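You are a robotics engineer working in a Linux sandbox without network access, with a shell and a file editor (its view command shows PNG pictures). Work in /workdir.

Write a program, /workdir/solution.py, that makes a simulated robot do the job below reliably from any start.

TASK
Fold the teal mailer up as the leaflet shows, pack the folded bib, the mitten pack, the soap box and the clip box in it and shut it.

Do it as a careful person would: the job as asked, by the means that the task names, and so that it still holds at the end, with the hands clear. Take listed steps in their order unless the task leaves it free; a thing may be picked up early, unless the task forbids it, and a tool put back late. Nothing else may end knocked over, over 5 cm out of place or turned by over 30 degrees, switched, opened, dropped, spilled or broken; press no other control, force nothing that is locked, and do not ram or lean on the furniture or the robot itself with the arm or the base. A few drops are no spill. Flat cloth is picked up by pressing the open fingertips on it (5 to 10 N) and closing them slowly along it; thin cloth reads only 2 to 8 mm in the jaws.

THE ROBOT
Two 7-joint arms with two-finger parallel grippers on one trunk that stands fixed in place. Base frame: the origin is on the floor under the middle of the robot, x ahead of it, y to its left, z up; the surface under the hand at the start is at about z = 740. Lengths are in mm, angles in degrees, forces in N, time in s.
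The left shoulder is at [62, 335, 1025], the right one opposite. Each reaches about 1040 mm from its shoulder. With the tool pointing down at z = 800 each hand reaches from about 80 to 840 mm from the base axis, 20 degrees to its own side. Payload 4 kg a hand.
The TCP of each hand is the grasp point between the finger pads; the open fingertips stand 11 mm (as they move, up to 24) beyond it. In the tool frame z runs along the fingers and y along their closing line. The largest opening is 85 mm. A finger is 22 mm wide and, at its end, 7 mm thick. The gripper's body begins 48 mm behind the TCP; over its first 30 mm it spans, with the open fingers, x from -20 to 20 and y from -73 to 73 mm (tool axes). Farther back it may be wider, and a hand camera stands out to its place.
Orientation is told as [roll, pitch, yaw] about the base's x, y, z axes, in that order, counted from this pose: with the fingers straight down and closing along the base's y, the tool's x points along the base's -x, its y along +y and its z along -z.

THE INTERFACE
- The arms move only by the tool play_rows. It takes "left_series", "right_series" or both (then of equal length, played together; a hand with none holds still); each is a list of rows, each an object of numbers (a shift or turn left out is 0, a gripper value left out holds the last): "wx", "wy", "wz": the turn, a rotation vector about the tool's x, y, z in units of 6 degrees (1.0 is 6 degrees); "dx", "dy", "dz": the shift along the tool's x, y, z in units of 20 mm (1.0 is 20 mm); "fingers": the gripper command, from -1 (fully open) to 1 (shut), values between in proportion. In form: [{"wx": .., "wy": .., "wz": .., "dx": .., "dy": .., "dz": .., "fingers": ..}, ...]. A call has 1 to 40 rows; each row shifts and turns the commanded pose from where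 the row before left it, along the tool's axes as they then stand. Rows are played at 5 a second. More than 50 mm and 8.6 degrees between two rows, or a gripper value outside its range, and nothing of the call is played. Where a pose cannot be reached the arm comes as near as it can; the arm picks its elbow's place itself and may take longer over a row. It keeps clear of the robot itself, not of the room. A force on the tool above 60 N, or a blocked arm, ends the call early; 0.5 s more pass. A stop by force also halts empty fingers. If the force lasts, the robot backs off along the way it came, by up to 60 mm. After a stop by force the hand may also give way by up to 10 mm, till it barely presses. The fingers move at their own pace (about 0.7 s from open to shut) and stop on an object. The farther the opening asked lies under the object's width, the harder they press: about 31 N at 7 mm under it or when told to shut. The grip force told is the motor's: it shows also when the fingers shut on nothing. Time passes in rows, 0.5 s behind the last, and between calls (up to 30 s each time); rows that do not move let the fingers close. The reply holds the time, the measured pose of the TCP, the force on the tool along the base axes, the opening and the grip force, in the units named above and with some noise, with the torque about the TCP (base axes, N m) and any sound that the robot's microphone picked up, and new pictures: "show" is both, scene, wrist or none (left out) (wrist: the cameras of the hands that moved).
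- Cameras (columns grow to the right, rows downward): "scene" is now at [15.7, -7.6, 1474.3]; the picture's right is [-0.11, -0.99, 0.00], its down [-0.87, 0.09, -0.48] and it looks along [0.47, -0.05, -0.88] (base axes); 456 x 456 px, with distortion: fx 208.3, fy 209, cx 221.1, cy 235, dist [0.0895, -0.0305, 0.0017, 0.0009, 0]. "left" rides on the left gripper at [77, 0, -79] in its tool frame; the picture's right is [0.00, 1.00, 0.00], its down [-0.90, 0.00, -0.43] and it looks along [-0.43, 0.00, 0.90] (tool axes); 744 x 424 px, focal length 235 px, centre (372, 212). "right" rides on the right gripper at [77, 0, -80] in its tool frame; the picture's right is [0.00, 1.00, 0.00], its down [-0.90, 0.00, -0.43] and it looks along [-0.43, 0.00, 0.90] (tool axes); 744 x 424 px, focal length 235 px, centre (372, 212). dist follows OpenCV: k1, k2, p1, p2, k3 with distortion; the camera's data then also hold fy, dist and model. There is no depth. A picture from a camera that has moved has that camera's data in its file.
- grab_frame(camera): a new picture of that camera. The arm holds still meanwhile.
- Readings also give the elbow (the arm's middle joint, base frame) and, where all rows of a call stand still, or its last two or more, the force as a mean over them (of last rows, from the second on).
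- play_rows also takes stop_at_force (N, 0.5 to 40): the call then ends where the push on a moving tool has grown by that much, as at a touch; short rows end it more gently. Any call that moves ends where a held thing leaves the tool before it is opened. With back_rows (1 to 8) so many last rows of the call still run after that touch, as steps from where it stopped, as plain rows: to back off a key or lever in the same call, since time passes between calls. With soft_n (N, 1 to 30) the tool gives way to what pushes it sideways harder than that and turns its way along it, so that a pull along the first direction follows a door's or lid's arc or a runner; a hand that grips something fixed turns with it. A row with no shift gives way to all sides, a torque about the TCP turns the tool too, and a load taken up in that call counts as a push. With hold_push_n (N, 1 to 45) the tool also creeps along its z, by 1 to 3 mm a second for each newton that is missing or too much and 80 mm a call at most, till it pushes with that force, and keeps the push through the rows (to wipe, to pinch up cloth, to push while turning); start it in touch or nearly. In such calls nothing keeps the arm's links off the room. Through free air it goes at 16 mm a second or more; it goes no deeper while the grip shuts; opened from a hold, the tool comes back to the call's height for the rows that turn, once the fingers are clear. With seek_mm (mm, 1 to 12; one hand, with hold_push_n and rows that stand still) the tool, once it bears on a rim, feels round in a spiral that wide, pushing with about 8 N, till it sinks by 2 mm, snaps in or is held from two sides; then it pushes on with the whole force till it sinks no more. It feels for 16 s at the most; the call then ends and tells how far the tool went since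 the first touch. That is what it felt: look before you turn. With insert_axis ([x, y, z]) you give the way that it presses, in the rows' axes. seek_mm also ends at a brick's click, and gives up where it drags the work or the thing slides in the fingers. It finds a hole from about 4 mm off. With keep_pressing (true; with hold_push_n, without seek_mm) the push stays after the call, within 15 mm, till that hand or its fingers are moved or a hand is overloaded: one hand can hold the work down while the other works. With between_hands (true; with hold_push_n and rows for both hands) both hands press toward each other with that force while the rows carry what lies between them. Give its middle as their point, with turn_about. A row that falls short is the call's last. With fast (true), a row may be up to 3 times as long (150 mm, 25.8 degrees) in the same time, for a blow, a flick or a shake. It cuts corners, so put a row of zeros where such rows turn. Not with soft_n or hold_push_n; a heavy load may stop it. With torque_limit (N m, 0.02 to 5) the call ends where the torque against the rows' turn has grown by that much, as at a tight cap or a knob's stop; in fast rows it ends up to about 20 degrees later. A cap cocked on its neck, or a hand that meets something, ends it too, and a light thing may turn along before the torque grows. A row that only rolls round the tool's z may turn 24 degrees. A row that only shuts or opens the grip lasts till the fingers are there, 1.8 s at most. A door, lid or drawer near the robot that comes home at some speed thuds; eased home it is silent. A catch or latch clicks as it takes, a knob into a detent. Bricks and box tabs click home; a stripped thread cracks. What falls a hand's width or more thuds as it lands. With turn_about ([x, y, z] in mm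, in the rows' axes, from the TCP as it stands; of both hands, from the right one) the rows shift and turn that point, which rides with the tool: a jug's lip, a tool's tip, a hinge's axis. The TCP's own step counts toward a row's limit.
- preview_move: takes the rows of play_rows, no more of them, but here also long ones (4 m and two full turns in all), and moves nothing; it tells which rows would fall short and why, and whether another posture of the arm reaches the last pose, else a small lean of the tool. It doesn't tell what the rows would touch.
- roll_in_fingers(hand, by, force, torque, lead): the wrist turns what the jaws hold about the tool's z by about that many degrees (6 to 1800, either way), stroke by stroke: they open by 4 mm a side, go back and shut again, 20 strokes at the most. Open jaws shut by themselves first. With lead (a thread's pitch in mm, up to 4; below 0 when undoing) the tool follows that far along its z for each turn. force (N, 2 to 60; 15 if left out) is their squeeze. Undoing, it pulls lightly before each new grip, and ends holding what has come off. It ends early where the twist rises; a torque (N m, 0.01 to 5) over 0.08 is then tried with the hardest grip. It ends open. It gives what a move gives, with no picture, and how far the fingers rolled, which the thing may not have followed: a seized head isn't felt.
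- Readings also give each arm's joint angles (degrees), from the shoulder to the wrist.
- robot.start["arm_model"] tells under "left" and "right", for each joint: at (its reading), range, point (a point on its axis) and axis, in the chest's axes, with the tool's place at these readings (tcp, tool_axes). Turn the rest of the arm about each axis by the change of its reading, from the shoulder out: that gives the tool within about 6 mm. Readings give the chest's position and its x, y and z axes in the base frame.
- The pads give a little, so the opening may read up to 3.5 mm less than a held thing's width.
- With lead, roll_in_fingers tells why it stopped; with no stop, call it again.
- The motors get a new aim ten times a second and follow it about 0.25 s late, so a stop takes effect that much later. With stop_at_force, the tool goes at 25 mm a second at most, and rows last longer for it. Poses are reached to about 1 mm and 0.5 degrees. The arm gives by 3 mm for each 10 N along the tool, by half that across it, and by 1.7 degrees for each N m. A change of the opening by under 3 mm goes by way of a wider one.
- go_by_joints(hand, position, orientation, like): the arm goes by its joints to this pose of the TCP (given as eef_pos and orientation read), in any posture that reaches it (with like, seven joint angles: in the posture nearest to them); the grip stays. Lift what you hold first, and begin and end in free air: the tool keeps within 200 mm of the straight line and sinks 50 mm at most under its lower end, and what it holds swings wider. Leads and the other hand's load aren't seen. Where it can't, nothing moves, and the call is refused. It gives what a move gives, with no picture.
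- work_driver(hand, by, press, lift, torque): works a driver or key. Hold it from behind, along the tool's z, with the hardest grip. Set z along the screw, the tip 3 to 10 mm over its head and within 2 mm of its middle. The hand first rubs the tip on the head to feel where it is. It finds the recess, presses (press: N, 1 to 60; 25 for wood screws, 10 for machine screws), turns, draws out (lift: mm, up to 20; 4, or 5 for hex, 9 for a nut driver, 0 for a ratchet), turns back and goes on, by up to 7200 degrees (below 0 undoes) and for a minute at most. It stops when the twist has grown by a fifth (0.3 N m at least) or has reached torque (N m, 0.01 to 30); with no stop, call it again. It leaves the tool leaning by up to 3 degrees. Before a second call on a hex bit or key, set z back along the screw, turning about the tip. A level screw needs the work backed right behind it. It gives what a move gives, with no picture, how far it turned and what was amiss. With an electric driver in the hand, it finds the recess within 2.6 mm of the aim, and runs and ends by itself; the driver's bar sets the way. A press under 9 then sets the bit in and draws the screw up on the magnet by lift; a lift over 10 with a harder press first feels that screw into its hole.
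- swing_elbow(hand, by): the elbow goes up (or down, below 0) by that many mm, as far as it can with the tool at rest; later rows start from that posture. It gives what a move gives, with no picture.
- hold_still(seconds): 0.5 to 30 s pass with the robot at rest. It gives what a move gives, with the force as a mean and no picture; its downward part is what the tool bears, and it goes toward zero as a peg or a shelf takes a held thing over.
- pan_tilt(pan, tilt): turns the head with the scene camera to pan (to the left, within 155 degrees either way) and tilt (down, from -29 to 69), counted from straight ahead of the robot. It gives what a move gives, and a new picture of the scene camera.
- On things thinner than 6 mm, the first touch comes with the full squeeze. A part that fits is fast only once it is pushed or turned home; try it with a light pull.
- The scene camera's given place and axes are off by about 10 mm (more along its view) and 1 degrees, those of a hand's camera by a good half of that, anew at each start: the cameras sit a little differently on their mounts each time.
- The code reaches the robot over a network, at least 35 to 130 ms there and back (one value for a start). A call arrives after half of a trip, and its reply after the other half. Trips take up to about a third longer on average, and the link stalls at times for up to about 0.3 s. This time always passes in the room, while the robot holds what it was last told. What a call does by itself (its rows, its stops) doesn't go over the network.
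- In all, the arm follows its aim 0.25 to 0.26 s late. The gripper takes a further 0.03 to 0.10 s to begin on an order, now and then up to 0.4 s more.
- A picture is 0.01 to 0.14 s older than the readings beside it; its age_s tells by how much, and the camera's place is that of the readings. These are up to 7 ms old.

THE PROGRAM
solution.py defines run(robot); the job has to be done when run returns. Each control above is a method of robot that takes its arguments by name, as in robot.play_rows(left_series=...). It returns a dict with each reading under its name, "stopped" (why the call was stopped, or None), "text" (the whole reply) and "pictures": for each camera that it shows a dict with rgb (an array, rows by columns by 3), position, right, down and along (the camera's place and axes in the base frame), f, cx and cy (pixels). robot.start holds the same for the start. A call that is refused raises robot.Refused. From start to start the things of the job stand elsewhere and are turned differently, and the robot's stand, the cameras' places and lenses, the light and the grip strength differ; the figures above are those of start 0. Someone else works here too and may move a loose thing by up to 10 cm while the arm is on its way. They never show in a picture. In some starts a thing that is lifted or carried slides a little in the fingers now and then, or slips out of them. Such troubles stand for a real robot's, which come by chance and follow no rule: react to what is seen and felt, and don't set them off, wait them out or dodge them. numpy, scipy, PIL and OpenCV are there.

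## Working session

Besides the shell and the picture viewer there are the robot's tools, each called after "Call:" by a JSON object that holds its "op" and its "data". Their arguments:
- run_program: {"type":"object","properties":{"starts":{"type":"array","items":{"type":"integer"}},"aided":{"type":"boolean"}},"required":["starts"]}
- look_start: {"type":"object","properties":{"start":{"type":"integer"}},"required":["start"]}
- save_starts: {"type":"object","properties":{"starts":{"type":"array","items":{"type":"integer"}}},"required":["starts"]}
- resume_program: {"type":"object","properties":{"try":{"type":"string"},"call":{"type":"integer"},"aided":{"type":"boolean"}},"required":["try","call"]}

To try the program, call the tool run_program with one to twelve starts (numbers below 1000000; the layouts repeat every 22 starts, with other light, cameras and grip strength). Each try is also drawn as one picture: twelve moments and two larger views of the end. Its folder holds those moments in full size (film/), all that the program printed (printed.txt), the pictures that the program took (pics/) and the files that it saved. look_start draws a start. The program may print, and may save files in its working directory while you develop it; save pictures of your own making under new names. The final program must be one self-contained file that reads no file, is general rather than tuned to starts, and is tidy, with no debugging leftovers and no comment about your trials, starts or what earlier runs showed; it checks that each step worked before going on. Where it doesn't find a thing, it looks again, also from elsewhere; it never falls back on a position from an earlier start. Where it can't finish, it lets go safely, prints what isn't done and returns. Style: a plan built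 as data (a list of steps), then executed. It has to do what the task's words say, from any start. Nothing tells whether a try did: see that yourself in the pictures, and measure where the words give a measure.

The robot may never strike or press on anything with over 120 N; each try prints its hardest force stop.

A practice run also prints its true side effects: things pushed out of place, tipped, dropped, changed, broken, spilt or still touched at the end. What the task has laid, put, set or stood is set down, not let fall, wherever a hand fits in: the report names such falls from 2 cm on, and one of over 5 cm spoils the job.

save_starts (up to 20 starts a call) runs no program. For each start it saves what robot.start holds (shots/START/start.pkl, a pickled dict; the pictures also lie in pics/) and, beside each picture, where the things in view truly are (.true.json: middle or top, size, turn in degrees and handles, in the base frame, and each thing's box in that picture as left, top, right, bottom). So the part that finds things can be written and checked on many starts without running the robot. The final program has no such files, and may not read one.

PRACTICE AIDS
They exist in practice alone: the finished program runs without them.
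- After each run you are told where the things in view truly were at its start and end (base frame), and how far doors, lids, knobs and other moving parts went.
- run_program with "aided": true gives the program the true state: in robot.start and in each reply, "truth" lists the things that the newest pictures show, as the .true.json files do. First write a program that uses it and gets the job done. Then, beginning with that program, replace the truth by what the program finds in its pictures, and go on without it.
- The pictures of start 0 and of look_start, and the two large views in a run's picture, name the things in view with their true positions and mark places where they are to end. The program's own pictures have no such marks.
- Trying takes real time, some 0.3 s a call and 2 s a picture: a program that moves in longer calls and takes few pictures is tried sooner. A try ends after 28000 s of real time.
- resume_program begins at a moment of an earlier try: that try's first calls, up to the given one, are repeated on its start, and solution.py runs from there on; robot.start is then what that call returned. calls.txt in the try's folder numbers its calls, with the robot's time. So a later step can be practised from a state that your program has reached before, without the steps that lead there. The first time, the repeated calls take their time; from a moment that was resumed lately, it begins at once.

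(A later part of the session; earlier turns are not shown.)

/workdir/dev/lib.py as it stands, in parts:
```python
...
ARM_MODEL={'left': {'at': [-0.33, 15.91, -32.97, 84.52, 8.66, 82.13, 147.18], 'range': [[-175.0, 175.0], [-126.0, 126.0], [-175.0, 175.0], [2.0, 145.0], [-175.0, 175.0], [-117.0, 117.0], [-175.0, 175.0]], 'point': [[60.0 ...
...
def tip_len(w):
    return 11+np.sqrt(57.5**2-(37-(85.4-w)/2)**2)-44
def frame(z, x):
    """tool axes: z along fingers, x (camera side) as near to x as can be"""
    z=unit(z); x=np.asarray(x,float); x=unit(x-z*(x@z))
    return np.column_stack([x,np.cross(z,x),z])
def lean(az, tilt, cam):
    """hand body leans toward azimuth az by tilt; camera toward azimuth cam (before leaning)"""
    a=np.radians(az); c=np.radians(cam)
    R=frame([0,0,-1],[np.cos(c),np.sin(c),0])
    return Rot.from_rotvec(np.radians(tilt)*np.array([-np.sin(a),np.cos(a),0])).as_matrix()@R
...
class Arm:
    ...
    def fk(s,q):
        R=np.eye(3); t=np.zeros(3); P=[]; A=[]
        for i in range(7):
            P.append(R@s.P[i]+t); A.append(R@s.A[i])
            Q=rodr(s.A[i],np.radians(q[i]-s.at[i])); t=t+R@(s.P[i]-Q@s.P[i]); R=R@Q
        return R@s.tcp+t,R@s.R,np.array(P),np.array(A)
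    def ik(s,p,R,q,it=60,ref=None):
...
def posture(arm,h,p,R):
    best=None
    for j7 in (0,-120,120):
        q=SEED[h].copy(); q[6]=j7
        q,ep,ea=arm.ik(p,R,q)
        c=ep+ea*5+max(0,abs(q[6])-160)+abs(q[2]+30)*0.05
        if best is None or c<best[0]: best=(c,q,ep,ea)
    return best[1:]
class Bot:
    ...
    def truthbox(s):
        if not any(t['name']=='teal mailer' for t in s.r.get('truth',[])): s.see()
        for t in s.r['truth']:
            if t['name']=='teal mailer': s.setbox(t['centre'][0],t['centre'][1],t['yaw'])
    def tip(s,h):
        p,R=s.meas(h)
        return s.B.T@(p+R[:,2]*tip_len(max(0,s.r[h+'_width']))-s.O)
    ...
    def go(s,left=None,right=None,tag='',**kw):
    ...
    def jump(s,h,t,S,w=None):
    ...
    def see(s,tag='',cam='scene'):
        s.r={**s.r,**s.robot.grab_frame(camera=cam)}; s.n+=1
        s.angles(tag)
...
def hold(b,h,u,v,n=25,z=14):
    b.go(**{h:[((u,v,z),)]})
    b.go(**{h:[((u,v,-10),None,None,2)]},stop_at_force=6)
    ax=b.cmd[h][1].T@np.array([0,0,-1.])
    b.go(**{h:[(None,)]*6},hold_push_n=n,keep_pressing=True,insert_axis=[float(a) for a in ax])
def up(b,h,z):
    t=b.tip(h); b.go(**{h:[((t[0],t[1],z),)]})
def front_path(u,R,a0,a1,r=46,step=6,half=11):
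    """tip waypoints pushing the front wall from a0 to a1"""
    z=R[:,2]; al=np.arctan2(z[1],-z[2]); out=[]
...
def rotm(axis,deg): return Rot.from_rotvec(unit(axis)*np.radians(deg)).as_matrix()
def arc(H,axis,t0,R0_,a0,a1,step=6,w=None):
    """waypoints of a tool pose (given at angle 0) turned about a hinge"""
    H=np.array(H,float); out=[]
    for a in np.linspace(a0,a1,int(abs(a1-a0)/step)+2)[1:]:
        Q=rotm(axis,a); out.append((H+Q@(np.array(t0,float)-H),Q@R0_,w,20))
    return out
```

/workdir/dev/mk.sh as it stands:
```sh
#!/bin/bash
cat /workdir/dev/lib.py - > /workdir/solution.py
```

```bash
cd /workdir; cat > dev/ikt.py <<'EOF'
exec(open('/workdir/dev/lib.py').read())
def world(t,S,O=(505,0),yaw=-90,w=0):
    B=Rot.from_euler('z',yaw,degrees=True).as_matrix(); R=B@S
    return np.array([O[0],O[1],740.])+B@np.array(t,float)-R[:,2]*tip_len(w),R
def sols(h,p,R,n=30):
    arm=Arm(ARM_MODEL[h]); rng=np.random.default_rng(0); out=[]
    for i in range(n):
        q=rng.uniform(arm.rng[:,0],arm.rng[:,1])*0.8
        q,ep,ea=arm.ik(p,R,q,it=100)
        if ep<1 and ea<1: out.append((q,arm.fk(q)[2][3]))
    return out
EOF
python3 - <<'EOF'
exec(open('/workdir/dev/ikt.py').read())
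be=np.radians(56)
z=np.array([-np.sin(be),np.cos(be),0]); R=frame(z,[-1,0,0])
p,S=world((30,-153,31),R,w=25)
print(p,p-309*S[:,2])
print(posture(Arm(ARM_MODEL['right']),'right',p,S))
for q,e in sols('right',p,S): print(np.round(q),np.round(e))
EOF
```

```text
[338.52540973 -49.9769016  771.        ] [ 165.73480256 -306.14951152  771.        ]
(array([-17.6996199 , 112.91258616, -14.97076221, 138.56935497,
        73.78199705, -95.71312099, 162.6503324 ]), np.float64(1.2023872906966326e-05), np.float64(1.0812689919841172e-06))
[ 135. -121.  160.  140. -104.   66.   -8.] [ 325. -575.  808.]
[-48. 124. -27. 138.  71. -58. 175.] [ 289. -595.  792.]
[ -53.  126.  -28.  138. -111.   53.   -2.] [ 263. -606.  780.]
[  -0.  109.   -6.  139. -108.  117.  -24.] [ 457. -337.  885.]
[ 128. -124.  159.  140.   75.  -59.  175.] [ 291. -594.  792.]
[-48. 124. -27. 138.  71. -58. 175.] [ 289. -595.  792.]
[ 147. -117.  165.  140. -102.   81.  -13.] [ 385. -522.  838.]
[  -0.  109.   -6.  139. -108.  117.  -24.] [ 457. -337.  885.]
[ 128. -124.  159.  140.   75.  -59.  175.] [ 291. -594.  792.]
```

```bash
cd /workdir; python3 - <<'EOF'
s=open('dev/lib.py').read()
s=s.replace("""def up(b,h,z):
    t=b.tip(h); b.go(**{h:[((t[0],t[1],z),)]})""","""def up(b,h,z):
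    for _ in range(2):
        t=b.tip(h); b.go(**{h:[((t[0],t[1],z),)]})
        if not b.r['stopped']: break""")
open('dev/lib.py','w').write(s)
EOF
dev/mk.sh <<'EOF'
def run(robot):
    b=Bot(robot); b.truthbox()
    b.go(right=[((30,-170,30),),((55,-170,80),)])
    up(b,'left',40); b.truthbox()
    b.jump('left',(-65,5,60),lean(0,0,180),85)
    hold(b,'left',-65,5,20); b.see('held'); b.truthbox()
    H=np.array([0,-60.5,1.35]); ax=(-1,0,0)
    R=lean(-90,30,0); n=np.array([0,np.cos(np.radians(30)),0.5]); w=50
    def ramp(a,d=16,w=w):
        A=np.radians(a); E=H+[55,-62*np.cos(A),62*np.sin(A)]
        return (E+R[:,2]*d+n*(w/2-1),R,w,8)
    b.jump('right',ramp(0)[0]+[0,-15,50],R,w)
    b.go(right=[(ramp(0)[0]+[0,-8,0],R)]+[ramp(0)],show='wrist'); b.see()
    for a in (20,40,56):
        b.go(right=[ramp(x) for x in np.arange(a-16,a+1,4)]); b.see()
    b.go(right=[ramp(60,22,20),ramp(60,22,4)]+[(None,None,0),(None,),(None,)],show='wrist'); b.see('grip')
    up(b,'left',100); b.go(left=[((-250,0,250),)])
    Q=rotm(ax,-60); t0=np.array([55,-100.5,1.35]); R=Q@R
    a0=60
    for a,wait in ((90,0),(90,20),(110,0),(110,0),(130,0),(145,0)):
        b.go(right=arc(H,ax,t0,R,a0,a)+[(None,)]*3); print('T',b.r['right_torque'])
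        if wait: robot.hold_still(seconds=wait)
        b.see(f'held {a}')
        a0=max(55,a*0.7-10)
        b.log=False
        b.go(right=arc(H,ax,t0,R,a,a0)); print('T',b.r['right_torque'],b.r['right_wrist_force'])
        b.go(right=[(None,None,25),(None,)]); b.see(f'free {a0}')
        b.go(right=[(None,None,0),(None,),(None,)]); b.log=True
    b.go(right=[(None,None,40),(None,)]);robot.hold_still(seconds=25); b.see(tag='later')
EOF
```

```text
(no output)
```

Call:
{"op": "resume_program", "data": {"try": "015_start20", "call": 30, "aided": true}}

```text
start 20: the program ran to its end; ended at 212 s after 63 calls; force stops 0; side effects: none; picture: runs/020_start20/film.png
truly, at the start (base frame, mm): teal mailer middle [562.0, -1.0, 741.0], turned -89.0 degrees; folded bib middle [711.0, 230.0, 748.0], turned -142.0 degrees; teal mailer inside top [566.0, -1.0, 743.0], turned -89.0 degrees; mitten pack middle [543.0, 352.0, 748.0], turned -77.0 degrees; soap box middle [512.0, -411.0, 749.0], turned 149.0 degrees; clip box middle [699.0, -221.0, 748.0], turned 49.0 degrees; teal mailer right inner wall middle [567.0, -205.0, 741.0], turned to 0.0 degrees (shut 90.0, open 0.0); teal mailer right wall top middle [566.0, -171.0, 741.0], turned to 0.0 degrees (shut 90.0, open 0.0); teal mailer right front ear middle [474.0, -130.0, 741.0], turned to -0.0 degrees (shut 90.0, open 0.0); teal mailer right outer wall middle [565.0, -136.0, 741.0], turned to -0.0 degrees (shut 90.0, open 0.0); teal mailer left front ear middle [468.0, 124.0, 741.0], turned to -0.0 degrees (shut 90.0, open 0.0); teal mailer left wall top middle [557.0, 169.0, 741.0], turned to 0.0 degrees (shut 90.0, open 0.0); teal mailer left outer wall middle [558.0, 134.0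, 741.0], turned to -0.0 degrees (shut 90.0, open 0.0); teal mailer left inner wall middle [556.0, 203.0, 741.0], turned to 0.0 degrees (shut 90.0, open 0.0); teal mailer right back ear middle [656.0, -125.0, 741.0], turned to 0.0 degrees (shut 90.0, open 0.0); teal mailer front wall middle [470.0, -3.0, 741.0], turned to 0.0 degrees (shut 90.0, open 0.0)
truly, at the end (base frame, mm): teal mailer middle [502.0, 1.0, 755.0], turned -90.0 degrees; folded bib middle [711.0, 230.0, 748.0], turned -142.0 degrees; teal mailer inside top [506.0, 1.0, 755.0], turned -90.0 degrees; mitten pack middle [543.0, 352.0, 748.0], turned -77.0 degrees; soap box middle [512.0, -411.0, 749.0], turned 149.0 degrees; clip box middle [699.0, -221.0, 748.0], turned 49.0 degrees; teal mailer front wall middle [439.0, 1.0, 799.0], turned to 70.5 degrees (shut 90.0, open 0.0); teal mailer right front ear middle [439.0, -126.0, 798.0], turned to -0.0 degrees (shut 90.0, open 0.0); teal mailer right outer wall middle [502.0, -134.0, 755.0], turned to 0.2 degrees (shut 90.0, open 0.0); teal mailer right wall top middle [502.0, -169.0, 755.0], turned to -0.0 degrees (shut 90.0, open 0.0); teal mailer right inner wall middle [502.0, -203.0, 755.0], turned to -0.0 degrees (shut 90.0, open 0.0); teal mailer back wall middle [593.0, 1.0, 742.0], turned to 12.5 degrees (shut 90.0, open 0.0); teal mailer right back ear middle [592.0, -126.0, 742.0], turned to 0.0 degrees (shut 90.0, open 0.0); teal mailer left front ear middle [439.0, 128.0, 798.0], turned to -0.1 degrees (shut 90.0, open 0.0); teal mailer left outer wall middle [502.0, 136.0, 755.0], turned to 0.3 degrees (shut 90.0, open 0.0); teal mailer left wall top middle [502.0, 171.0, 755.0], turned to -0.0 degrees (shut 90.0, open 0.0)
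truly, parts that move: teal mailer right inner wall turns from 90 (shut) to 0 (open) degrees: 0 at the start, 0 to 0 on the way, -0 at the end; teal mailer right wall top turns from 90 (shut) to 0 (open) degrees: 0 at the start, 0 to 0 on the way, -0 at the end; teal mailer right front ear turns from 90 (shut) to 0 (open) degrees: -0 at the start, -0 to -0 on the way, -0 at the end; teal mailer right outer wall turns from 90 (shut) to 0 (open) degrees: -0 at the start, -0 to 0.6 on the way, 0.2 at the end; teal mailer left front ear turns from 90 (shut) to 0 (open) degrees: -0 at the start, -0.2 to -0 on the way, -0.1 at the end; teal mailer left wall top turns from 90 (shut) to 0 (open) degrees: 0 at the start, 0 to 0 on the way, -0 at the end; teal mailer left outer wall turns from 90 (shut) to 0 (open) degrees: -0 at the start, -0 to 0.6 on the way, 0.3 at the end; teal mailer left inner wall turns from 90 (shut) to 0 (open) degrees: 0 at the start, 0 to 0 on the way, -0 at the end
18.8] e[ 0.3 -1.2 -1.9] 0.1 F[ 1.2 -2.4 -3.4] w50.3 oF[-2.4 -2.3 18.7]  
    15  506,-1,741 y-89 t0 BW=10 FW=15
16  r tip[ 56.4 -81.1  37.6] e[ 1.4 -1.7 -1.9] 0.2 F[ 1.9 -5.2 -2.5] w50.8 oF[-1.9 -2.  19.1]  
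    17  508,-1,741 y-89 t0 BW=10 FW=34
18  r tip[ 55.6 -68.3  50. ] e[ 0.7 -1.7 -1. ] 0.2 F[ 1.7 -3.6 -1.6] w50.8 oF[-1.8 -1.9 19.8]  
    19  508,-2,741 y-89 t0 BW=10 FW=50
20  r tip[ 54.5 -78.2  37.8] e[-0.4  1.1  1.3] 0.9 F[1.  1.3 1.7] w3.7 oF[-1.9 -1.5 20.2]  
    21 grip 508,-2,741 y-89 t0 BW=10 FW=57
22  l tip[-63.7   9.3  89.3] e[ -0.1  -0.7 -10.8] 0.2 F[0.5 0.6 0.2] w85.2 oF[0.1 0.6 4.2]  
23  l tip[-249.    -1.4  239. ] e[  0.9  -1.4 -11.1] 0.3 F[-0.3  0.   0.2] w85.2 oF[-0.6  0.7  3.1]  
24  r tip[ 53.6 -60.6  45.2] e[-1.5 -0.2  4. ] 0.3 F[ 0.3 -0.5 10.1] w3.2 oF[-0.  -0.9 -0.2]  
T [-0.34, -0.12, 0.15]
    25 held 90 505,-2,741 y-90 t0 BW=12 FW=89
T [0.14, -0.26, -0.01] [0.2, -0.4, 5.4]
    28 free 55 509,-4,749 y-90 t7 BW=12 FW=44
30  r tip[ 54.4 -59.9  41.3] e[-0.3  0.5  0. ] 0.7 F[ 1.4 -1.1  1.8] w2.7 oF[ 0.2 -0.1 -1.4]  
T [0.26, -0.18, 0.0]
    31 held 90 505,-3,744 y-90 t3 BW=11 FW=87
T [0.1, -0.08, 0.0] [0.5, 0.0, 0.6]
    34 free 55 503,-4,751 y-91 t9 BW=11 FW=49
36  r tip[ 54.6 -45.9  39.5] e[-0.3  0.8  0.7] 0.3 F[1.2 0.7 0.7] w2.9 oF[ 0.4 -0.3  0.2]  
T [-0.02, -0.11, -0.03]
    37 held 110 508,-2,747 y-90 t5 BW=12 FW=104
T [0.07, -0.11, -0.02] [-0.2, -0.2, -0.1]
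    40 free 67.0 503,-2,754 y-90 t12 BW=12 FW=55
42  r tip[ 54.7 -45.7  39.2] e[-0.2  1.2  0.3] 0.3 F[0.5 0.4 0.6] w2.6 oF[0.1 0.5 0.6]  
T [-0.03, -0.11, 0.04]
    43 held 110 512,-1,752 y-90 t10 BW=12 FW=100
T [0.02, -0.07, -0.05] [0.0, 0.3, -0.1]
    46 free 67.0 496,0,754 y-90 t11 BW=12 FW=56
48  r tip[ 54.8 -33.8  32.7] e[-0.2  1.   0.9] 0.4 F[ 0.3 -0.4  2.6] w2.8 oF[-0.4  0.6  0.8]  
T [0.05, -0.14, 0.04]
    49 held 130 521,1,752 y-90 t9 BW=12 FW=120
T [0.0, -0.05, -0.03] [-0.3, -0.1, 0.0]
    52 free 81.0 500,0,754 y-90 t12 BW=12 FW=63
54  r tip[ 54.4 -29.6  28.3] e[-0.5 -3.6  6.4] 7.1 F[-0.4  0.   1. ] w2.8 oF[-0.7 -0.3  0.4]  right hand out of reach, approached as far as the arm can: row 11 (row 11: joint 6 at its end (1 is at the shoulder); short by 5.0 mm and 5.0 degrees)
T [0.0, -0.11, 0.06]
    55 held 145 524,1,750 y-90 t8 BW=12 FW=130
T [-0.05, -0.04, -0.02] [0.0, 0.2, 0.1]
    58 free 91.5 503,1,755 y-90 t12 BW=12 FW=70
60  r tip[ 55.1 -59.3  41.8] e[0.2 0.4 0.5] 0.6 F[ 1.  -0.4  0.2] w39.8 oF[ 0.1 -0.5 -1. ]  
    61 later 502,1,755 y-90 t13 BW=12 FW=70
```

```bash
cd /workdir
sed -n 44,56p runs/020_start20/calls.txt; head -16 runs/020_start20/printed.txt | cut -c1-150
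dev/mk.sh <<'EOF'
def run(robot):
    b=Bot(robot); b.truthbox(); b.w['right']=0; b.log=False
    H=np.array([0,-60.5,1.35]); ax=(-1,0,0)
    R=lean(-90,30,0)
    Q=rotm(ax,-60); t0=np.array([55,-100.5,1.35]); R=Q@R
    a0=60
    def T():
        ts=[]
        for i in range(3):
            r=robot.hold_still(seconds=0.5); ts.append(r['right_torque'][1])
        return np.round(np.mean(ts),3),r.get('right_mean force')
    for a,wait in ((110,0),(110,0),(110,30),(110,60),(110,120),(135,0)):
        b.go(right=arc(H,ax,t0,R,a0,a)); print('T',T())
        for i in range(wait//30): robot.hold_still(seconds=30)
        if wait: print('T',T())
        b.see(f'held {a} {wait}')
        a0=a*0.6-5+wait/10
        b.go(right=arc(H,ax,t0,R,a,a0)); print('T',T())
        b.go(right=[(None,None,35),(None,)]); b.see(f'free {a0}')
        b.go(right=[(None,None,0),(None,),(None,)])
    b.go(right=[(None,None,40),(None,)])
    for i in range(4): robot.hold_still(seconds=30); b.see(tag='later')
EOF
```

```text
44 98.6 s play_rows
45 98.7 s grab_frame
46 100.3 s play_rows
47 100.4 s grab_frame
48 102.0 s play_rows
49 102.1 s grab_frame
50 104.7 s play_rows
51 104.8 s grab_frame
52 106.3 s play_rows
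53 108.5 s play_rows
54 111.5 s play_rows
55 111.5 s grab_frame
56 113.4 s play_rows
1  r tip[  54.7 -170.7   79.6] e[-0.2 -0.7 -0.4] 0.1 F[-0.  -0.2 -0.2] w0.0 oF[-3.  -5.1 19.3]  
2  l tip[-9.3 -7.1 12.6] e[0. 0. 0.] 0.0 F[0.5 0.2 1.7] w83.7 oF[-0.3 -0.1  0.1]  stopped in row 2 (left hand): the held thing left the tool; the comm
3  l tip[-10.7  -8.5  36.7] e[-1.4 -1.3 -2.6] 0.3 F[-0.7  0.3 -0.3] w80.2 oF[ 0.4  0.1 -0.5]  
5 jump left [-65.1   4.8  60. ] [  16.   46.  -24.   88.   22.   51. -138.] 0.0 [  16.   46.  -25.   88.   23.   51. -139.] 
6  l tip[-64.8   4.8  13.9] e[ 0.2 -0.2 -0.2] 0.2 F[-0.5 -0.3 -1.3] w85.1 oF[ 0.   0.5 -0.1]  
7  l tip[-65.2   5.9   2.6] e[0. 0. 0.] 0.0 F[-0.3 -0.4  1.2] w85.1 oF[ 0.2 -0.4 -0.2]  
8  l tip[-65.2   6.2   2.3] e[ 0.   0.3 -0.4] 0.0 F[-3.5 -5.9 20.9] w85.5 oF[-0.3  0.   0.1]  
    9 held 504,0,741 y-90 t0 BW=10 FW=1 L=-1
11 jump right [  55.2 -109.1   50.2] [ 39.  37. -26. 129.  92.  41. 126.] 0.0 [ 39.  37. -26. 129.  92.  41. 126.] 
12  r tip[ 54.6 -93.3  -1.2] e[-0.4  0.4 -0.7] 0.2 F[-0.3 -0.6  0.9] w50.0 oF[-4.  -4.5 20.2]  
    13  504,-1,741 y-90 t0 BW=10 FW=1
14  r tip[ 55.3 -91.2  18.8] e[ 0.3 -1.2 -1.9] 0.1 F[ 1.2 -2.4 -3.4] w50.3 oF[-2.4 -2.3 18.7]  
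    15  506,-1,741 y-89 t0 BW=10 FW=15
16  r tip[ 56.4 -81.1  37.6] e[ 1.4 -1.7 -1.9] 0.2 F[ 1.9 -5.2 -2.5] w50.8 oF[-1.9 -2.  19.1]  
    17  508,-1,741 y-89 t0 BW=10 FW=34
18  r tip[ 55.6 -68.3  50. ] e[ 0.7 -1.7 -1. ] 0.2 F[ 1.7 -3.6 -1.6] w50.8 oF[-1.8 -1.9 19.8]  
```

Call:
{"op": "resume_program", "data": {"try": "020_start20", "call": 50, "aided": true}}

```text
start 20: the program ran to its end; ended at 546 s after 97 calls; force stops 0; side effects: gift mailer is still touched; gift mailer front is still touched; gift mailer back is still touched; picture: runs/021_start20/film.png
truly, at the start (base frame, mm): teal mailer middle [562.0, -1.0, 741.0], turned -89.0 degrees; folded bib middle [711.0, 230.0, 748.0], turned -142.0 degrees; teal mailer inside top [566.0, -1.0, 743.0], turned -89.0 degrees; mitten pack middle [543.0, 352.0, 748.0], turned -77.0 degrees; soap box middle [512.0, -411.0, 749.0], turned 149.0 degrees; clip box middle [699.0, -221.0, 748.0], turned 49.0 degrees; teal mailer right inner wall middle [567.0, -205.0, 741.0], turned to 0.0 degrees (shut 90.0, open 0.0); teal mailer right wall top middle [566.0, -171.0, 741.0], turned to 0.0 degrees (shut 90.0, open 0.0); teal mailer right front ear middle [474.0, -130.0, 741.0], turned to -0.0 degrees (shut 90.0, open 0.0); teal mailer right outer wall middle [565.0, -136.0, 741.0], turned to -0.0 degrees (shut 90.0, open 0.0); teal mailer left front ear middle [468.0, 124.0, 741.0], turned to -0.0 degrees (shut 90.0, open 0.0); teal mailer left wall top middle [557.0, 169.0, 741.0], turned to 0.0 degrees (shut 90.0, open 0.0); teal mailer left outer wall middle [558.0, 134.0, 741.0], turned to -0.0 degrees (shut 90.0, open 0.0); teal mailer left inner wall middle [556.0, 203.0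, 741.0], turned to 0.0 degrees (shut 90.0, open 0.0); teal mailer right back ear middle [656.0, -125.0, 741.0], turned to 0.0 degrees (shut 90.0, open 0.0); teal mailer front wall middle [470.0, -3.0, 741.0], turned to 0.0 degrees (shut 90.0, open 0.0)
truly, at the end (base frame, mm): teal mailer middle [502.0, 5.0, 741.0], turned -79.0 degrees; folded bib middle [711.0, 230.0, 748.0], turned -142.0 degrees; teal mailer inside top [506.0, 6.0, 743.0], turned -79.0 degrees; mitten pack middle [543.0, 352.0, 748.0], turned -77.0 degrees; clip box middle [699.0, -221.0, 748.0], turned 49.0 degrees; teal mailer front wall middle [428.0, -9.0, 769.0], turned to 61.2 degrees (shut 90.0, open 0.0); teal mailer right front ear middle [453.0, -134.0, 768.0], turned to 0.0 degrees (shut 90.0, open 0.0); teal mailer left outer wall middle [476.0, 138.0, 742.0], turned to 0.6 degrees (shut 90.0, open 0.0); teal mailer back wall middle [593.0, 23.0, 743.0], turned to 1.9 degrees (shut 90.0, open 0.0); teal mailer left back ear middle [566.0, 148.0, 743.0], turned to 0.3 degrees (shut 90.0, open 0.0); teal mailer left wall top middle [469.0, 172.0, 742.0], turned to -0.2 degrees (shut 90.0, open 0.0); teal mailer left front ear middle [404.0, 115.0, 768.0], turned to -0.0 degrees (shut 90.0, open 0.0); teal mailer right outer wall middle [529.0, -127.0, 742.0], turned to 0.1 degrees (shut 90.0, open 0.0); teal mailer left inner wall middle [462.0, 206.0, 742.0], turned to -0.2 degrees (shut 90.0, open 0.0); teal mailer right wall top middle [535.0, -161.0, 742.0], turned to -0.1 degrees (shut 90.0, open 0.0); teal mailer lid middle [681.0, 41.0, 745.0], turned to -1.0 degrees (shut 90.0, open 0.0)
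truly, parts that move: teal mailer right inner wall turns from 90 (shut) to 0 (open) degrees: 0 at the start, 0 to 0 on the way, 0 at the end; teal mailer right wall top turns from 90 (shut) to 0 (open) degrees: 0 at the start, -0.1 to 0 on the way, -0.1 at the end; teal mailer right front ear turns from 90 (shut) to 0 (open) degrees: -0 at the start, -0 to -0 on the way, 0 at the end; teal mailer right outer wall turns from 90 (shut) to 0 (open) degrees: -0 at the start, -0 to 0.6 on the way, 0.1 at the end; teal mailer left front ear turns from 90 (shut) to 0 (open) degrees: -0 at the start, -0 to -0 on the way, -0 at the end; teal mailer left wall top turns from 90 (shut) to 0 (open) degrees: 0 at the start, -0.3 to 0 on the way, -0.2 at the end; teal mailer left outer wall turns from 90 (shut) to 0 (open) degrees: -0 at the start, -0 to 0.8 on the way, 0.6 at the end; teal mailer left inner wall turns from 90 (shut) to 0 (open) degrees: 0 at the start, -0.2 to 0 on the way, -0.2 at the end
T (np.float64(-0.223), [1.06, -1.87, 0.62])
    2 held 110 0 508,-1,742 y-89 t0 BW=10 FW=68
T (np.float64(-0.01), [0.1, 0.68, -3.55])
    5 free 61.0 506,-1,741 y-89 t0 BW=10 FW=46 LOW=1
T (np.float64(-0.493), [-5.69, 0.26, 0.52])
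    8 held 110 0 503,0,741 y-88 t0 BW=11 FW=94 LOW=1
T (np.float64(0.063), [-3.78, 0.41, 0.95])
    11 free 61.0 506,1,741 y-86 t0 BW=11 FW=52 LOW=1
T (np.float64(-0.6), [-18.88, -2.81, 9.57])
T (np.float64(-0.59), [-18.13, -2.85, 9.06])
    14 held 110 30 509,2,741 y-84 t0 BW=11 FW=98
T (np.float64(0.107), [-2.74, 0.23, 0.42])
    17 free 64.0 506,2,741 y-86 t0 BW=11 FW=57
T (np.float64(-0.573), [-7.91, -0.52, 1.51])
T (np.float64(-0.607), [-8.71, -0.93, 1.68])
    20 held 110 60 504,2,741 y-84 t0 BW=10 FW=99
T (np.float64(0.223), [-5.35, -2.38, 2.67])
    23 free 67.0 504,2,741 y-85 t0 BW=10 FW=58
T (np.float64(-0.63), [-18.06, -2.52, 9.15])
T (np.float64(-0.613), [-13.71, -2.32, 7.21])
    26 held 110 120 507,3,741 y-82 t0 BW=10 FW=100
T (np.float64(0.107), [-2.86, -0.85, -1.0])
    29 free 73.0 504,3,741 y-83 t0 BW=10 FW=61
T (np.float64(-0.477), [-11.24, -0.92, 3.61])
    32 held 135 0 506,8,741 y-78 t0 BW=6 FW=103 LOW=1
T (np.float64(-0.02), [-0.79, -2.66, 2.68])
    35 free 76.0 503,7,741 y-79 t0 BW=2 FW=63 LOW=1 L=-1
    38 later 503,6,741 y-79 t0 BW=2 FW=61 LOW=1 L=-1
    39 later 502,6,741 y-79 t0 BW=2 FW=61 L=-1
    40 later 502,6,741 y-79 t0 BW=2 FW=61 L=-1
    41 later 502,5,741 y-79 t0 BW=2 FW=61 L=-1
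```

```bash
cd /workdir; cat runs/021_start20/printed.txt | cut -c1-150 | head -12
```

```text
T (np.float64(-0.223), [1.06, -1.87, 0.62])
    2 held 110 0 508,-1,742 y-89 t0 BW=10 FW=68
T (np.float64(-0.01), [0.1, 0.68, -3.55])
    5 free 61.0 506,-1,741 y-89 t0 BW=10 FW=46 LOW=1
T (np.float64(-0.493), [-5.69, 0.26, 0.52])
    8 held 110 0 503,0,741 y-88 t0 BW=11 FW=94 LOW=1
T (np.float64(0.063), [-3.78, 0.41, 0.95])
    11 free 61.0 506,1,741 y-86 t0 BW=11 FW=52 LOW=1
T (np.float64(-0.6), [-18.88, -2.81, 9.57])
T (np.float64(-0.59), [-18.13, -2.85, 9.06])
    14 held 110 30 509,2,741 y-84 t0 BW=11 FW=98
T (np.float64(0.107), [-2.74, 0.23, 0.42])
```

View /workdir/runs/021_start20/film.png

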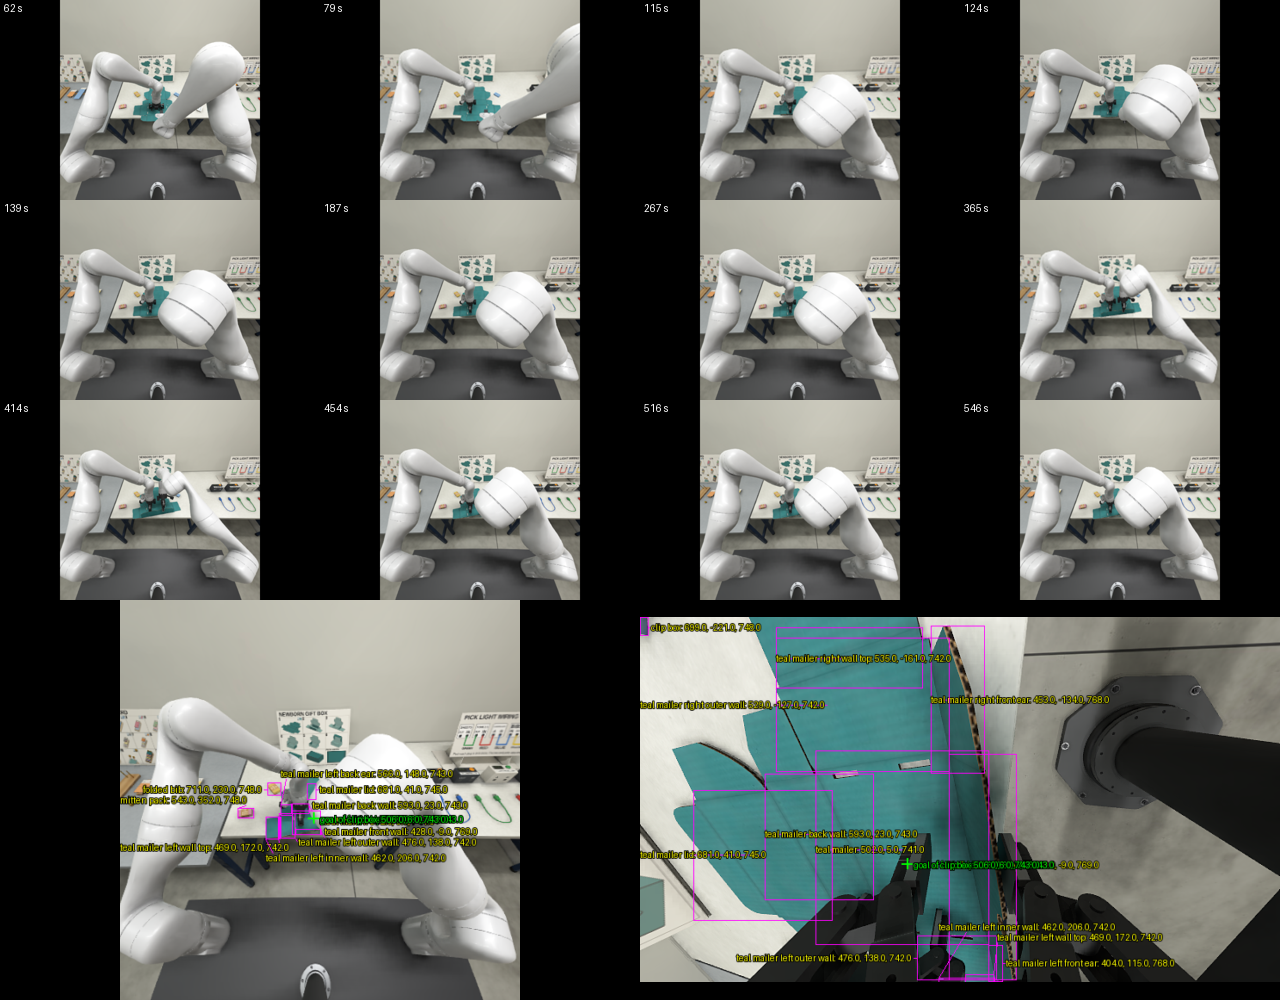

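```bash
cd /workdir
cat dev/ortho.py; cat runs/003_start0/pics/010_right.json; python3 -c "import matplotlib; print(matplotlib.__version__)"; nproc; cat runs/003_start0/calls.txt | head -20
```

```text
import json, numpy as np, cv2
from PIL import Image
def load(p):
    c=json.load(open(p.replace('.png','.json')))
    c={k:(np.array(v) if isinstance(v,list) else v) for k,v in c.items()}
    c['rgb']=np.array(Image.open(p).convert('RGB')); return c
def project(c,P):
    d=P-c['position']; z=d@c['along']; x=d@c['right']/z; y=d@c['down']/z
    if 'dist' in c:
        k1,k2,p1,p2,k3=c['dist']; r2=x*x+y*y; g=1+k1*r2+k2*r2**2+k3*r2**3
        x,y=x*g+2*p1*x*y+p2*(r2+2*x*x), y*g+p1*(r2+2*y*y)+2*p2*x*y
    u=c['f']*x+c['cx']; v=c.get('fy',c['f'])*y+c['cy']
    u=np.where(z>0,u,-1e4)
    return u,v
def ortho(c,org,yaw,ur,vr,s,z=743):
    # box frame: u to the right, v to the back; image up = +v
    a=np.radians(yaw); U=np.array([np.cos(a),np.sin(a),0]); V=np.array([-np.sin(a),np.cos(a),0])
    us=np.arange(ur[0],ur[1],1/s); vs=np.arange(vr[1],vr[0],-1/s)
    P=np.array([org[0],org[1],z])+us[None,:,None]*U+vs[:,None,None]*V
    x,y=project(c,P)
    return cv2.remap(c['rgb'],x.astype('f4'),y.astype('f4'),cv2.INTER_CUBIC)
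def grid(im,ur,vr,s,step=20):
    im=im.copy()
    for u in range(int(np.ceil(ur[0]/step))*step,ur[1],step):
        for v in range(int(np.ceil(vr[0]/step))*step,vr[1],step):
            cv2.circle(im,(int((u-ur[0])*s),int((vr[1]-v)*s)),1,(255,0,0),-1)
        cv2.putText(im,str(u),(int((u-ur[0])*s)-12,12),0,.35,(255,0,0))
    for v in range(int(np.ceil(vr[0]/step))*step,vr[1],step):
        cv2.putText(im,str(v),(0,int((vr[1]-v)*s)+4),0,.35,(255,0,0))
    return im
{"position": [501.9, -182.2, 941.5], "right": [0.2884, 0.9575, 0.0079], "down": [0.9222, -0.28, 0.2667], "along": [0.2576, -0.0697, -0.9637], "f": 235.2, "cx": 372.0, "cy": 212.0, "age_s": 0.054}2
1 2.0 s play_rows
2 4.6 s play_rows
3 6.0 s play_rows
4 8.1 s play_rows
5 9.4 s play_rows
6 10.8 s play_rows
7 12.4 s play_rows
8 14.9 s play_rows
9 16.4 s play_rows
10 18.5 s play_rows
11 20.7 s play_rowsTraceback (most recent call last):
  File "<string>", line 1, in <module>
    import matplotlib; print(matplotlib.__version__)
    ^^^^^^^^^^^^^^^^^
ModuleNotFoundError: No module named 'matplotlib'
```

```bash
cd /workdir; dev/mk.sh <<'EOF'
def run(robot):
    b=Bot(robot); b.truthbox(); b.joints=True
    print([t for t in b.r['truth'] if t['name']=='teal mailer'])
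    b.go(left=[((-300,-50,300),)])
    def view(h,u,v,z,cam,tilt=25):
        R=lean(cam+180,-0,cam); R=R@rotm((0,1,0),tilt)
        p=np.array([u,v,z])-R@np.array([77,0,-79-11])
        b.jump(h,p,R,85); robot.grab_frame(camera=h)
    view('right',0,60,330,-110)
    view('right',110,-30,170,-110)
    view('right',90,150,170,-110)
    view('right',60,210,170,-110)
    view('right',0,60,300,180)
    view('right',0,60,300,20)
    view('right',0,30,300,90)
    view('right',-100,-30,170,-110)
    view('right',-90,150,170,-110)
EOF
```

```text
(no output)
```

Call:
{"op": "run_program", "data": {"starts": [20], "aided": true}}

```text
start 20: the program crashed; ended at 3 s after 3 calls; force stops 0; side effects: none; picture: runs/022_start20/film.png
truly, at the start (base frame, mm): teal mailer middle [562.0, -1.0, 741.0], turned -89.0 degrees; folded bib middle [711.0, 230.0, 748.0], turned -142.0 degrees; teal mailer inside top [566.0, -1.0, 743.0], turned -89.0 degrees; mitten pack middle [543.0, 352.0, 748.0], turned -77.0 degrees; soap box middle [512.0, -411.0, 749.0], turned 149.0 degrees; clip box middle [699.0, -221.0, 748.0], turned 49.0 degrees; teal mailer right inner wall middle [567.0, -205.0, 741.0], turned to 0.0 degrees (shut 90.0, open 0.0); teal mailer right wall top middle [566.0, -171.0, 741.0], turned to 0.0 degrees (shut 90.0, open 0.0); teal mailer right front ear middle [474.0, -130.0, 741.0], turned to -0.0 degrees (shut 90.0, open 0.0); teal mailer right outer wall middle [565.0, -136.0, 741.0], turned to -0.0 degrees (shut 90.0, open 0.0); teal mailer left front ear middle [468.0, 124.0, 741.0], turned to -0.0 degrees (shut 90.0, open 0.0); teal mailer left wall top middle [557.0, 169.0, 741.0], turned to 0.0 degrees (shut 90.0,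 open 0.0); teal mailer left outer wall middle [558.0, 134.0, 741.0], turned to -0.0 degrees (shut 90.0, open 0.0); teal mailer left inner wall middle [556.0, 203.0, 741.0], turned to 0.0 degrees (shut 90.0, open 0.0); teal mailer right back ear middle [656.0, -125.0, 741.0], turned to 0.0 degrees (shut 90.0, open 0.0); teal mailer front wall middle [470.0, -3.0, 741.0], turned to 0.0 degrees (shut 90.0, open 0.0)
truly, at the end (base frame, mm): teal mailer middle [562.0, -1.0, 741.0], turned -89.0 degrees; folded bib middle [711.0, 230.0, 748.0], turned -142.0 degrees; teal mailer inside top [566.0, -1.0, 743.0], turned -89.0 degrees; mitten pack middle [543.0, 352.0, 748.0], turned -77.0 degrees; soap box middle [512.0, -411.0, 749.0], turned 149.0 degrees; clip box middle [699.0, -221.0, 748.0], turned 49.0 degrees; teal mailer right inner wall middle [567.0, -205.0, 741.0], turned to 0.0 degrees (shut 90.0, open 0.0); teal mailer left inner wall middle [556.0, 203.0, 741.0], turned to 0.0 degrees (shut 90.0, open 0.0); teal mailer right wall top middle [566.0, -171.0, 741.0], turned to 0.0 degrees (shut 90.0, open 0.0); teal mailer right front ear middle [474.0, -130.0, 741.0], turned to -0.0 degrees (shut 90.0, open 0.0); teal mailer left wall top middle [557.0, 169.0, 741.0], turned to 0.0 degrees (shut 90.0, open 0.0); teal mailer right outer wall middle [565.0, -136.0, 741.0], turned to -0.0 degrees (shut 90.0, open 0.0); teal mailer left outer wall middle [558.0, 134.0, 741.0], turned to -0.0 degrees (shut 90.0, open 0.0); teal mailer left front ear middle [468.0, 124.0, 741.0], turned to -0.0 degrees (shut 90.0, open 0.0); teal mailer right back ear middle [656.0, -125.0, 741.0], turned to 0.0 degrees (shut 90.0, open 0.0); teal mailer left back ear middle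 [649.0, 129.0, 741.0], turned to 0.0 degrees (shut 90.0, open 0.0)
truly, parts that move: teal mailer right inner wall turns from 90 (shut) to 0 (open) degrees: 0 at the start, 0 to 0 on the way, 0 at the end; teal mailer right wall top turns from 90 (shut) to 0 (open) degrees: 0 at the start, 0 to 0 on the way, 0 at the end; teal mailer right front ear turns from 90 (shut) to 0 (open) degrees: -0 at the start, -0 to -0 on the way, -0 at the end; teal mailer right outer wall turns from 90 (shut) to 0 (open) degrees: -0 at the start, -0 to -0 on the way, -0 at the end; teal mailer left front ear turns from 90 (shut) to 0 (open) degrees: -0 at the start, -0 to -0 on the way, -0 at the end; teal mailer left wall top turns from 90 (shut) to 0 (open) degrees: 0 at the start, 0 to 0 on the way, 0 at the end; teal mailer left outer wall turns from 90 (shut) to 0 (open) degrees: -0 at the start, -0 to -0 on the way, -0 at the end; teal mailer left inner wall turns from 90 (shut) to 0 (open) degrees: 0 at the start, 0 to 0 on the way, 0 at the end
[{'name': 'teal mailer', 'centre': [562.0, -1.0, 741.0], 'size': [206.0, 121.0, 3.0], 'yaw': -89.0, 'tilt': 0, 'foot_top_z': [740.0, 743.0]}]
1  l tip[-299.8  -50.6  300.4] e[ 0.2 -0.6  0.4] 0.1 F[-0.2 -0.3  0.6] w85.4 oF[-0.1 -0.2  0. ] j[-15  22 -28  81  10  80 167] 
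Traceback (most recent call last):
  File "solution.py", line 182, in run
    view('right',0,60,330,-110)
    ~~~~^^^^^^^^^^^^^^^^^^^^^^^
  File "solution.py", line 181, in view
    b.jump(h,p,R,85); robot.grab_frame(camera=h)
    ~~~~~~^^^^^^^^^^
  File "solution.py", line 127, in jump
    s.r=s.robot.go_by_joints(hand=h,position=[float(v) for v in p],orientation=[float(v) for v in o],like=[float(v) for v in q]); s.n+=1
        ~~~~~~~~~~~~~~~~~~~~^^^^^^^^^^^^^^^^^^^^^^^^^^^^^^^^^^^^^^^^^^^^^^^^^^^^^^^^^^^^^^^^^^^^^^^^^^^^^^^^^^^^^^^^^^^^^^^^^^^^
Refused: it found no way there; nothing moved
```

```bash
cd /workdir; cat >> dev/lib.py <<'EOF'
def campose(u,v,z,cam,tilt=25):
    R=lean(0,0,cam)@rotm((0,1,0),tilt)
    return np.array([u,v,z])-R@np.array([77,0,-79-11]),R
EOF
python3 - <<'EOF'
exec(open('/workdir/dev/ikt.py').read())
arm=Arm(ARM_MODEL['right'])
for a in [(0,60,300,180,25),(0,30,300,90,25),(0,60,300,130,25),(0,60,300,-150,25),(0,0,280,-100,10),(0,0,280,10,10),(110,-30,170,130,25),(90,150,170,130,25),(60,210,170,130,25),(-100,-30,170,150,25),(-90,150,170,150,25)]:
    p,S=world(*campose(*a),O=(562,0),w=85); q,ep,ea=posture(arm,'right',p,S); print(a,np.round(q),round(ep,1),round(ea,1))
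EOF
dev/mk.sh <<'EOF'
def run(robot):
    b=Bot(robot); b.truthbox()
    b.go(left=[((-400,-50,300),)])
    for a in [(0,60,300,180,25),(0,30,300,90,25),(0,60,300,130,25),(0,60,300,-150,25),(0,0,280,-100,10),(0,0,280,10,10),(110,-30,170,130,25),(90,150,170,130,25),(60,210,170,130,25),(-100,-30,170,150,25),(-90,150,170,150,25)]:
        try: b.jump('right',*campose(*a),85); robot.grab_frame(camera='right')
        except robot.Refused as e: print(a,e)
EOF
```

```text
(0, 60, 300, 180, 25) [  5.  46. -23.  66.  -8.  61.  73.] 0.0 0.0
(0, 30, 300, 90, 25) [ 19.  38. -39.  88.  54.  54. -78.] 0.0 0.0
(0, 60, 300, 130, 25) [  8.  36. -31.  89.  23.  36.  -6.] 0.0 0.0
(0, 60, 300, -150, 25) [  9.  61. -27.  36.  -1.  89.  97.] 0.0 0.0
(0, 0, 280, -100, 10) [ 22.  65. -30.  22.  21. 102. 136.] 0.0 0.0
(0, 0, 280, 10, 10) [  35.   56.  -23.   41.   27.   91. -131.] 0.0 0.0
(110, -30, 170, 130, 25) [ -5.  39. -33. 121.  88.  10. -63.] 0.0 0.0
(90, 150, 170, 130, 25) [ -2.  52. -29.  85.  27.  26.   6.] 0.0 0.0
(60, 210, 170, 130, 25) [  2.  59. -30.  68.  26.  35.   9.] 0.0 0.0
(-100, -30, 170, 150, 25) [ 19.  47. -28.  98.  33.  18.  -4.] 0.0 0.0
(-90, 150, 170, 150, 25) [ 11.  64. -37.  60.  28.  42.  20.] 0.0 0.0
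```

Call:
{"op": "run_program", "data": {"starts": [20], "aided": true}}

```text
start 20: the program ran to its end; ended at 60 s after 24 calls; force stops 0; side effects: none; picture: runs/023_start20/film.png
truly, at the start (base frame, mm): teal mailer middle [562.0, -1.0, 741.0], turned -89.0 degrees; folded bib middle [711.0, 230.0, 748.0], turned -142.0 degrees; teal mailer inside top [566.0, -1.0, 743.0], turned -89.0 degrees; mitten pack middle [543.0, 352.0, 748.0], turned -77.0 degrees; soap box middle [512.0, -411.0, 749.0], turned 149.0 degrees; clip box middle [699.0, -221.0, 748.0], turned 49.0 degrees; teal mailer right inner wall middle [567.0, -205.0, 741.0], turned to 0.0 degrees (shut 90.0, open 0.0); teal mailer right wall top middle [566.0, -171.0, 741.0], turned to 0.0 degrees (shut 90.0, open 0.0); teal mailer right front ear middle [474.0, -130.0, 741.0], turned to -0.0 degrees (shut 90.0, open 0.0); teal mailer right outer wall middle [565.0, -136.0, 741.0], turned to -0.0 degrees (shut 90.0, open 0.0); teal mailer left front ear middle [468.0, 124.0, 741.0], turned to -0.0 degrees (shut 90.0, open 0.0); teal mailer left wall top middle [557.0, 169.0, 741.0], turned to 0.0 degrees (shut 90.0, open 0.0); teal mailer left outer wall middle [558.0, 134.0, 741.0], turned to -0.0 degrees (shut 90.0, open 0.0); teal mailer left inner wall middle [556.0, 203.0, 741.0], turned to 0.0 degrees (shut 90.0, open 0.0); teal mailer right back ear middle [656.0, -125.0, 741.0], turned to 0.0 degrees (shut 90.0, open 0.0); teal mailer front wall middle [470.0, -3.0, 741.0], turned to 0.0 degrees (shut 90.0, open 0.0)
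truly, at the end (base frame, mm): teal mailer middle [562.0, -1.0, 741.0], turned -89.0 degrees; folded bib middle [711.0, 230.0, 748.0], turned -142.0 degrees; teal mailer inside top [566.0, -1.0, 743.0], turned -89.0 degrees; mitten pack middle [543.0, 352.0, 748.0], turned -77.0 degrees; soap box middle [512.0, -411.0, 749.0], turned 149.0 degrees; clip box middle [699.0, -221.0, 748.0], turned 49.0 degrees; teal mailer back wall middle [654.0, 2.0, 741.0], turned to -0.0 degrees (shut 90.0, open 0.0); teal mailer lid middle [744.0, 4.0, 741.0], turned to -0.0 degrees (shut 90.0, open 0.0); teal mailer left lid wing middle [742.0, 119.0, 741.0], turned to 0.0 degrees (shut 90.0, open 0.0); teal mailer left back ear middle [649.0, 129.0, 741.0], turned to 0.0 degrees (shut 90.0, open 0.0); teal mailer tuck flap middle [831.0, 6.0, 741.0], turned to -0.0 degrees (shut 90.0, open 0.0); teal mailer left outer wall middle [558.0, 134.0, 741.0], turned to -0.0 degrees (shut 90.0, open 0.0); teal mailer left wall top middle [557.0, 169.0, 741.0], turned to 0.0 degrees (shut 90.0, open 0.0); teal mailer right lid wing middle [748.0, -111.0, 741.0], turned to 0.0 degrees (shut 90.0, open 0.0); teal mailer right back ear middle [656.0, -125.0, 741.0], turned to 0.0 degrees (shut 90.0, open 0.0); teal mailer left inner wall middle [556.0, 203.0, 741.0], turned to 0.0 degrees (shut 90.0, open 0.0)
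truly, parts that move: teal mailer right inner wall turns from 90 (shut) to 0 (open) degrees: 0 at the start, 0 to 0 on the way, 0 at the end; teal mailer right wall top turns from 90 (shut) to 0 (open) degrees: 0 at the start, 0 to 0 on the way, 0 at the end; teal mailer right front ear turns from 90 (shut) to 0 (open) degrees: -0 at the start, -0 to -0 on the way, -0 at the end; teal mailer right outer wall turns from 90 (shut) to 0 (open) degrees: -0 at the start, -0 to -0 on the way, -0 at the end; teal mailer left front ear turns from 90 (shut) to 0 (open) degrees: -0 at the start, -0 to -0 on the way, -0 at the end; teal mailer left wall top turns from 90 (shut) to 0 (open) degrees: 0 at the start, 0 to 0 on the way, 0 at the end; teal mailer left outer wall turns from 90 (shut) to 0 (open) degrees: -0 at the start, -0 to -0 on the way, -0 at the end; teal mailer left inner wall turns from 90 (shut) to 0 (open) degrees: 0 at the start, 0 to 0 on the way, 0 at the end
1  l tip[-400.3  -49.8  299.9] e[-0.3  0.2 -0.1] 0.1 F[-0.4 -0.2  0.2] w85.4 oF[-0.  -0.1  0. ]  
3 jump right [ 31.5  60.3 185.9] [  5.  46. -23.  66.  -8.  62.  74.] 0.0 [  5.  47. -24.  65.  -7.  62.  74.] 
4 jump right [  0.2  -1.2 185.5] [ 18.  38. -39.  89.  54.  54. -77.] 0.0 [ 19.  38. -38.  88.  53.  54. -76.] 
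5 jump right [ 20.1  35.7 185.4] [  7.  36. -32.  89.  23.  36.  -5.] 0.0 [  8.  36. -31.  89.  22.  36.  -4.] 
6 jump right [ 27.7  75.5 186.1] [  9.  61. -27.  35.  -1.  90.  97.] 0.0 [  9.  61. -28.  35.  -0.  90.  97.] 
7 jump right [ 10.7  58.7 177.8] [ 22.  66. -31.  22.  21. 103. 137.] 0.0 [ 22.  66. -30.  22.  20. 103. 138.] 
8 jump right [-58.9 -10.3 177.9] [  35.   56.  -24.   42.   27.   91. -130.] 0.0 [  35.   56.  -23.   42.   27.   91. -130.] 
9 jump right [130.3 -54.9  55.6] [ -7.  40. -34. 121.  85.  11. -58.] 0.0 [ -7.  40. -34. 121.  84.  10. -57.] 
10 jump right [110.4 125.6  56.1] [ -3.  53. -30.  84.  27.  26.   7.] 0.0 [ -2.  53. -29.  84.  26.  26.   8.] 
11 jump right [ 79.8 185.5  56.2] [  1.  60. -31.  67.  26.  36.  10.] 0.0 [  2.  60. -30.  67.  25.  36.  11.] 
12 jump right [-72.9 -46.9  56.2] [ 18.  47. -29.  98.  33.  18.  -2.] 0.0 [ 19.  47. -28.  98.  30.  17.  -0.] 
13 jump right [-62.2 133.7  54.9] [ 11.  64. -38.  60.  28.  42.  21.] 0.0 [ 11.  64. -37.  60.  27.  42.  21.]
```

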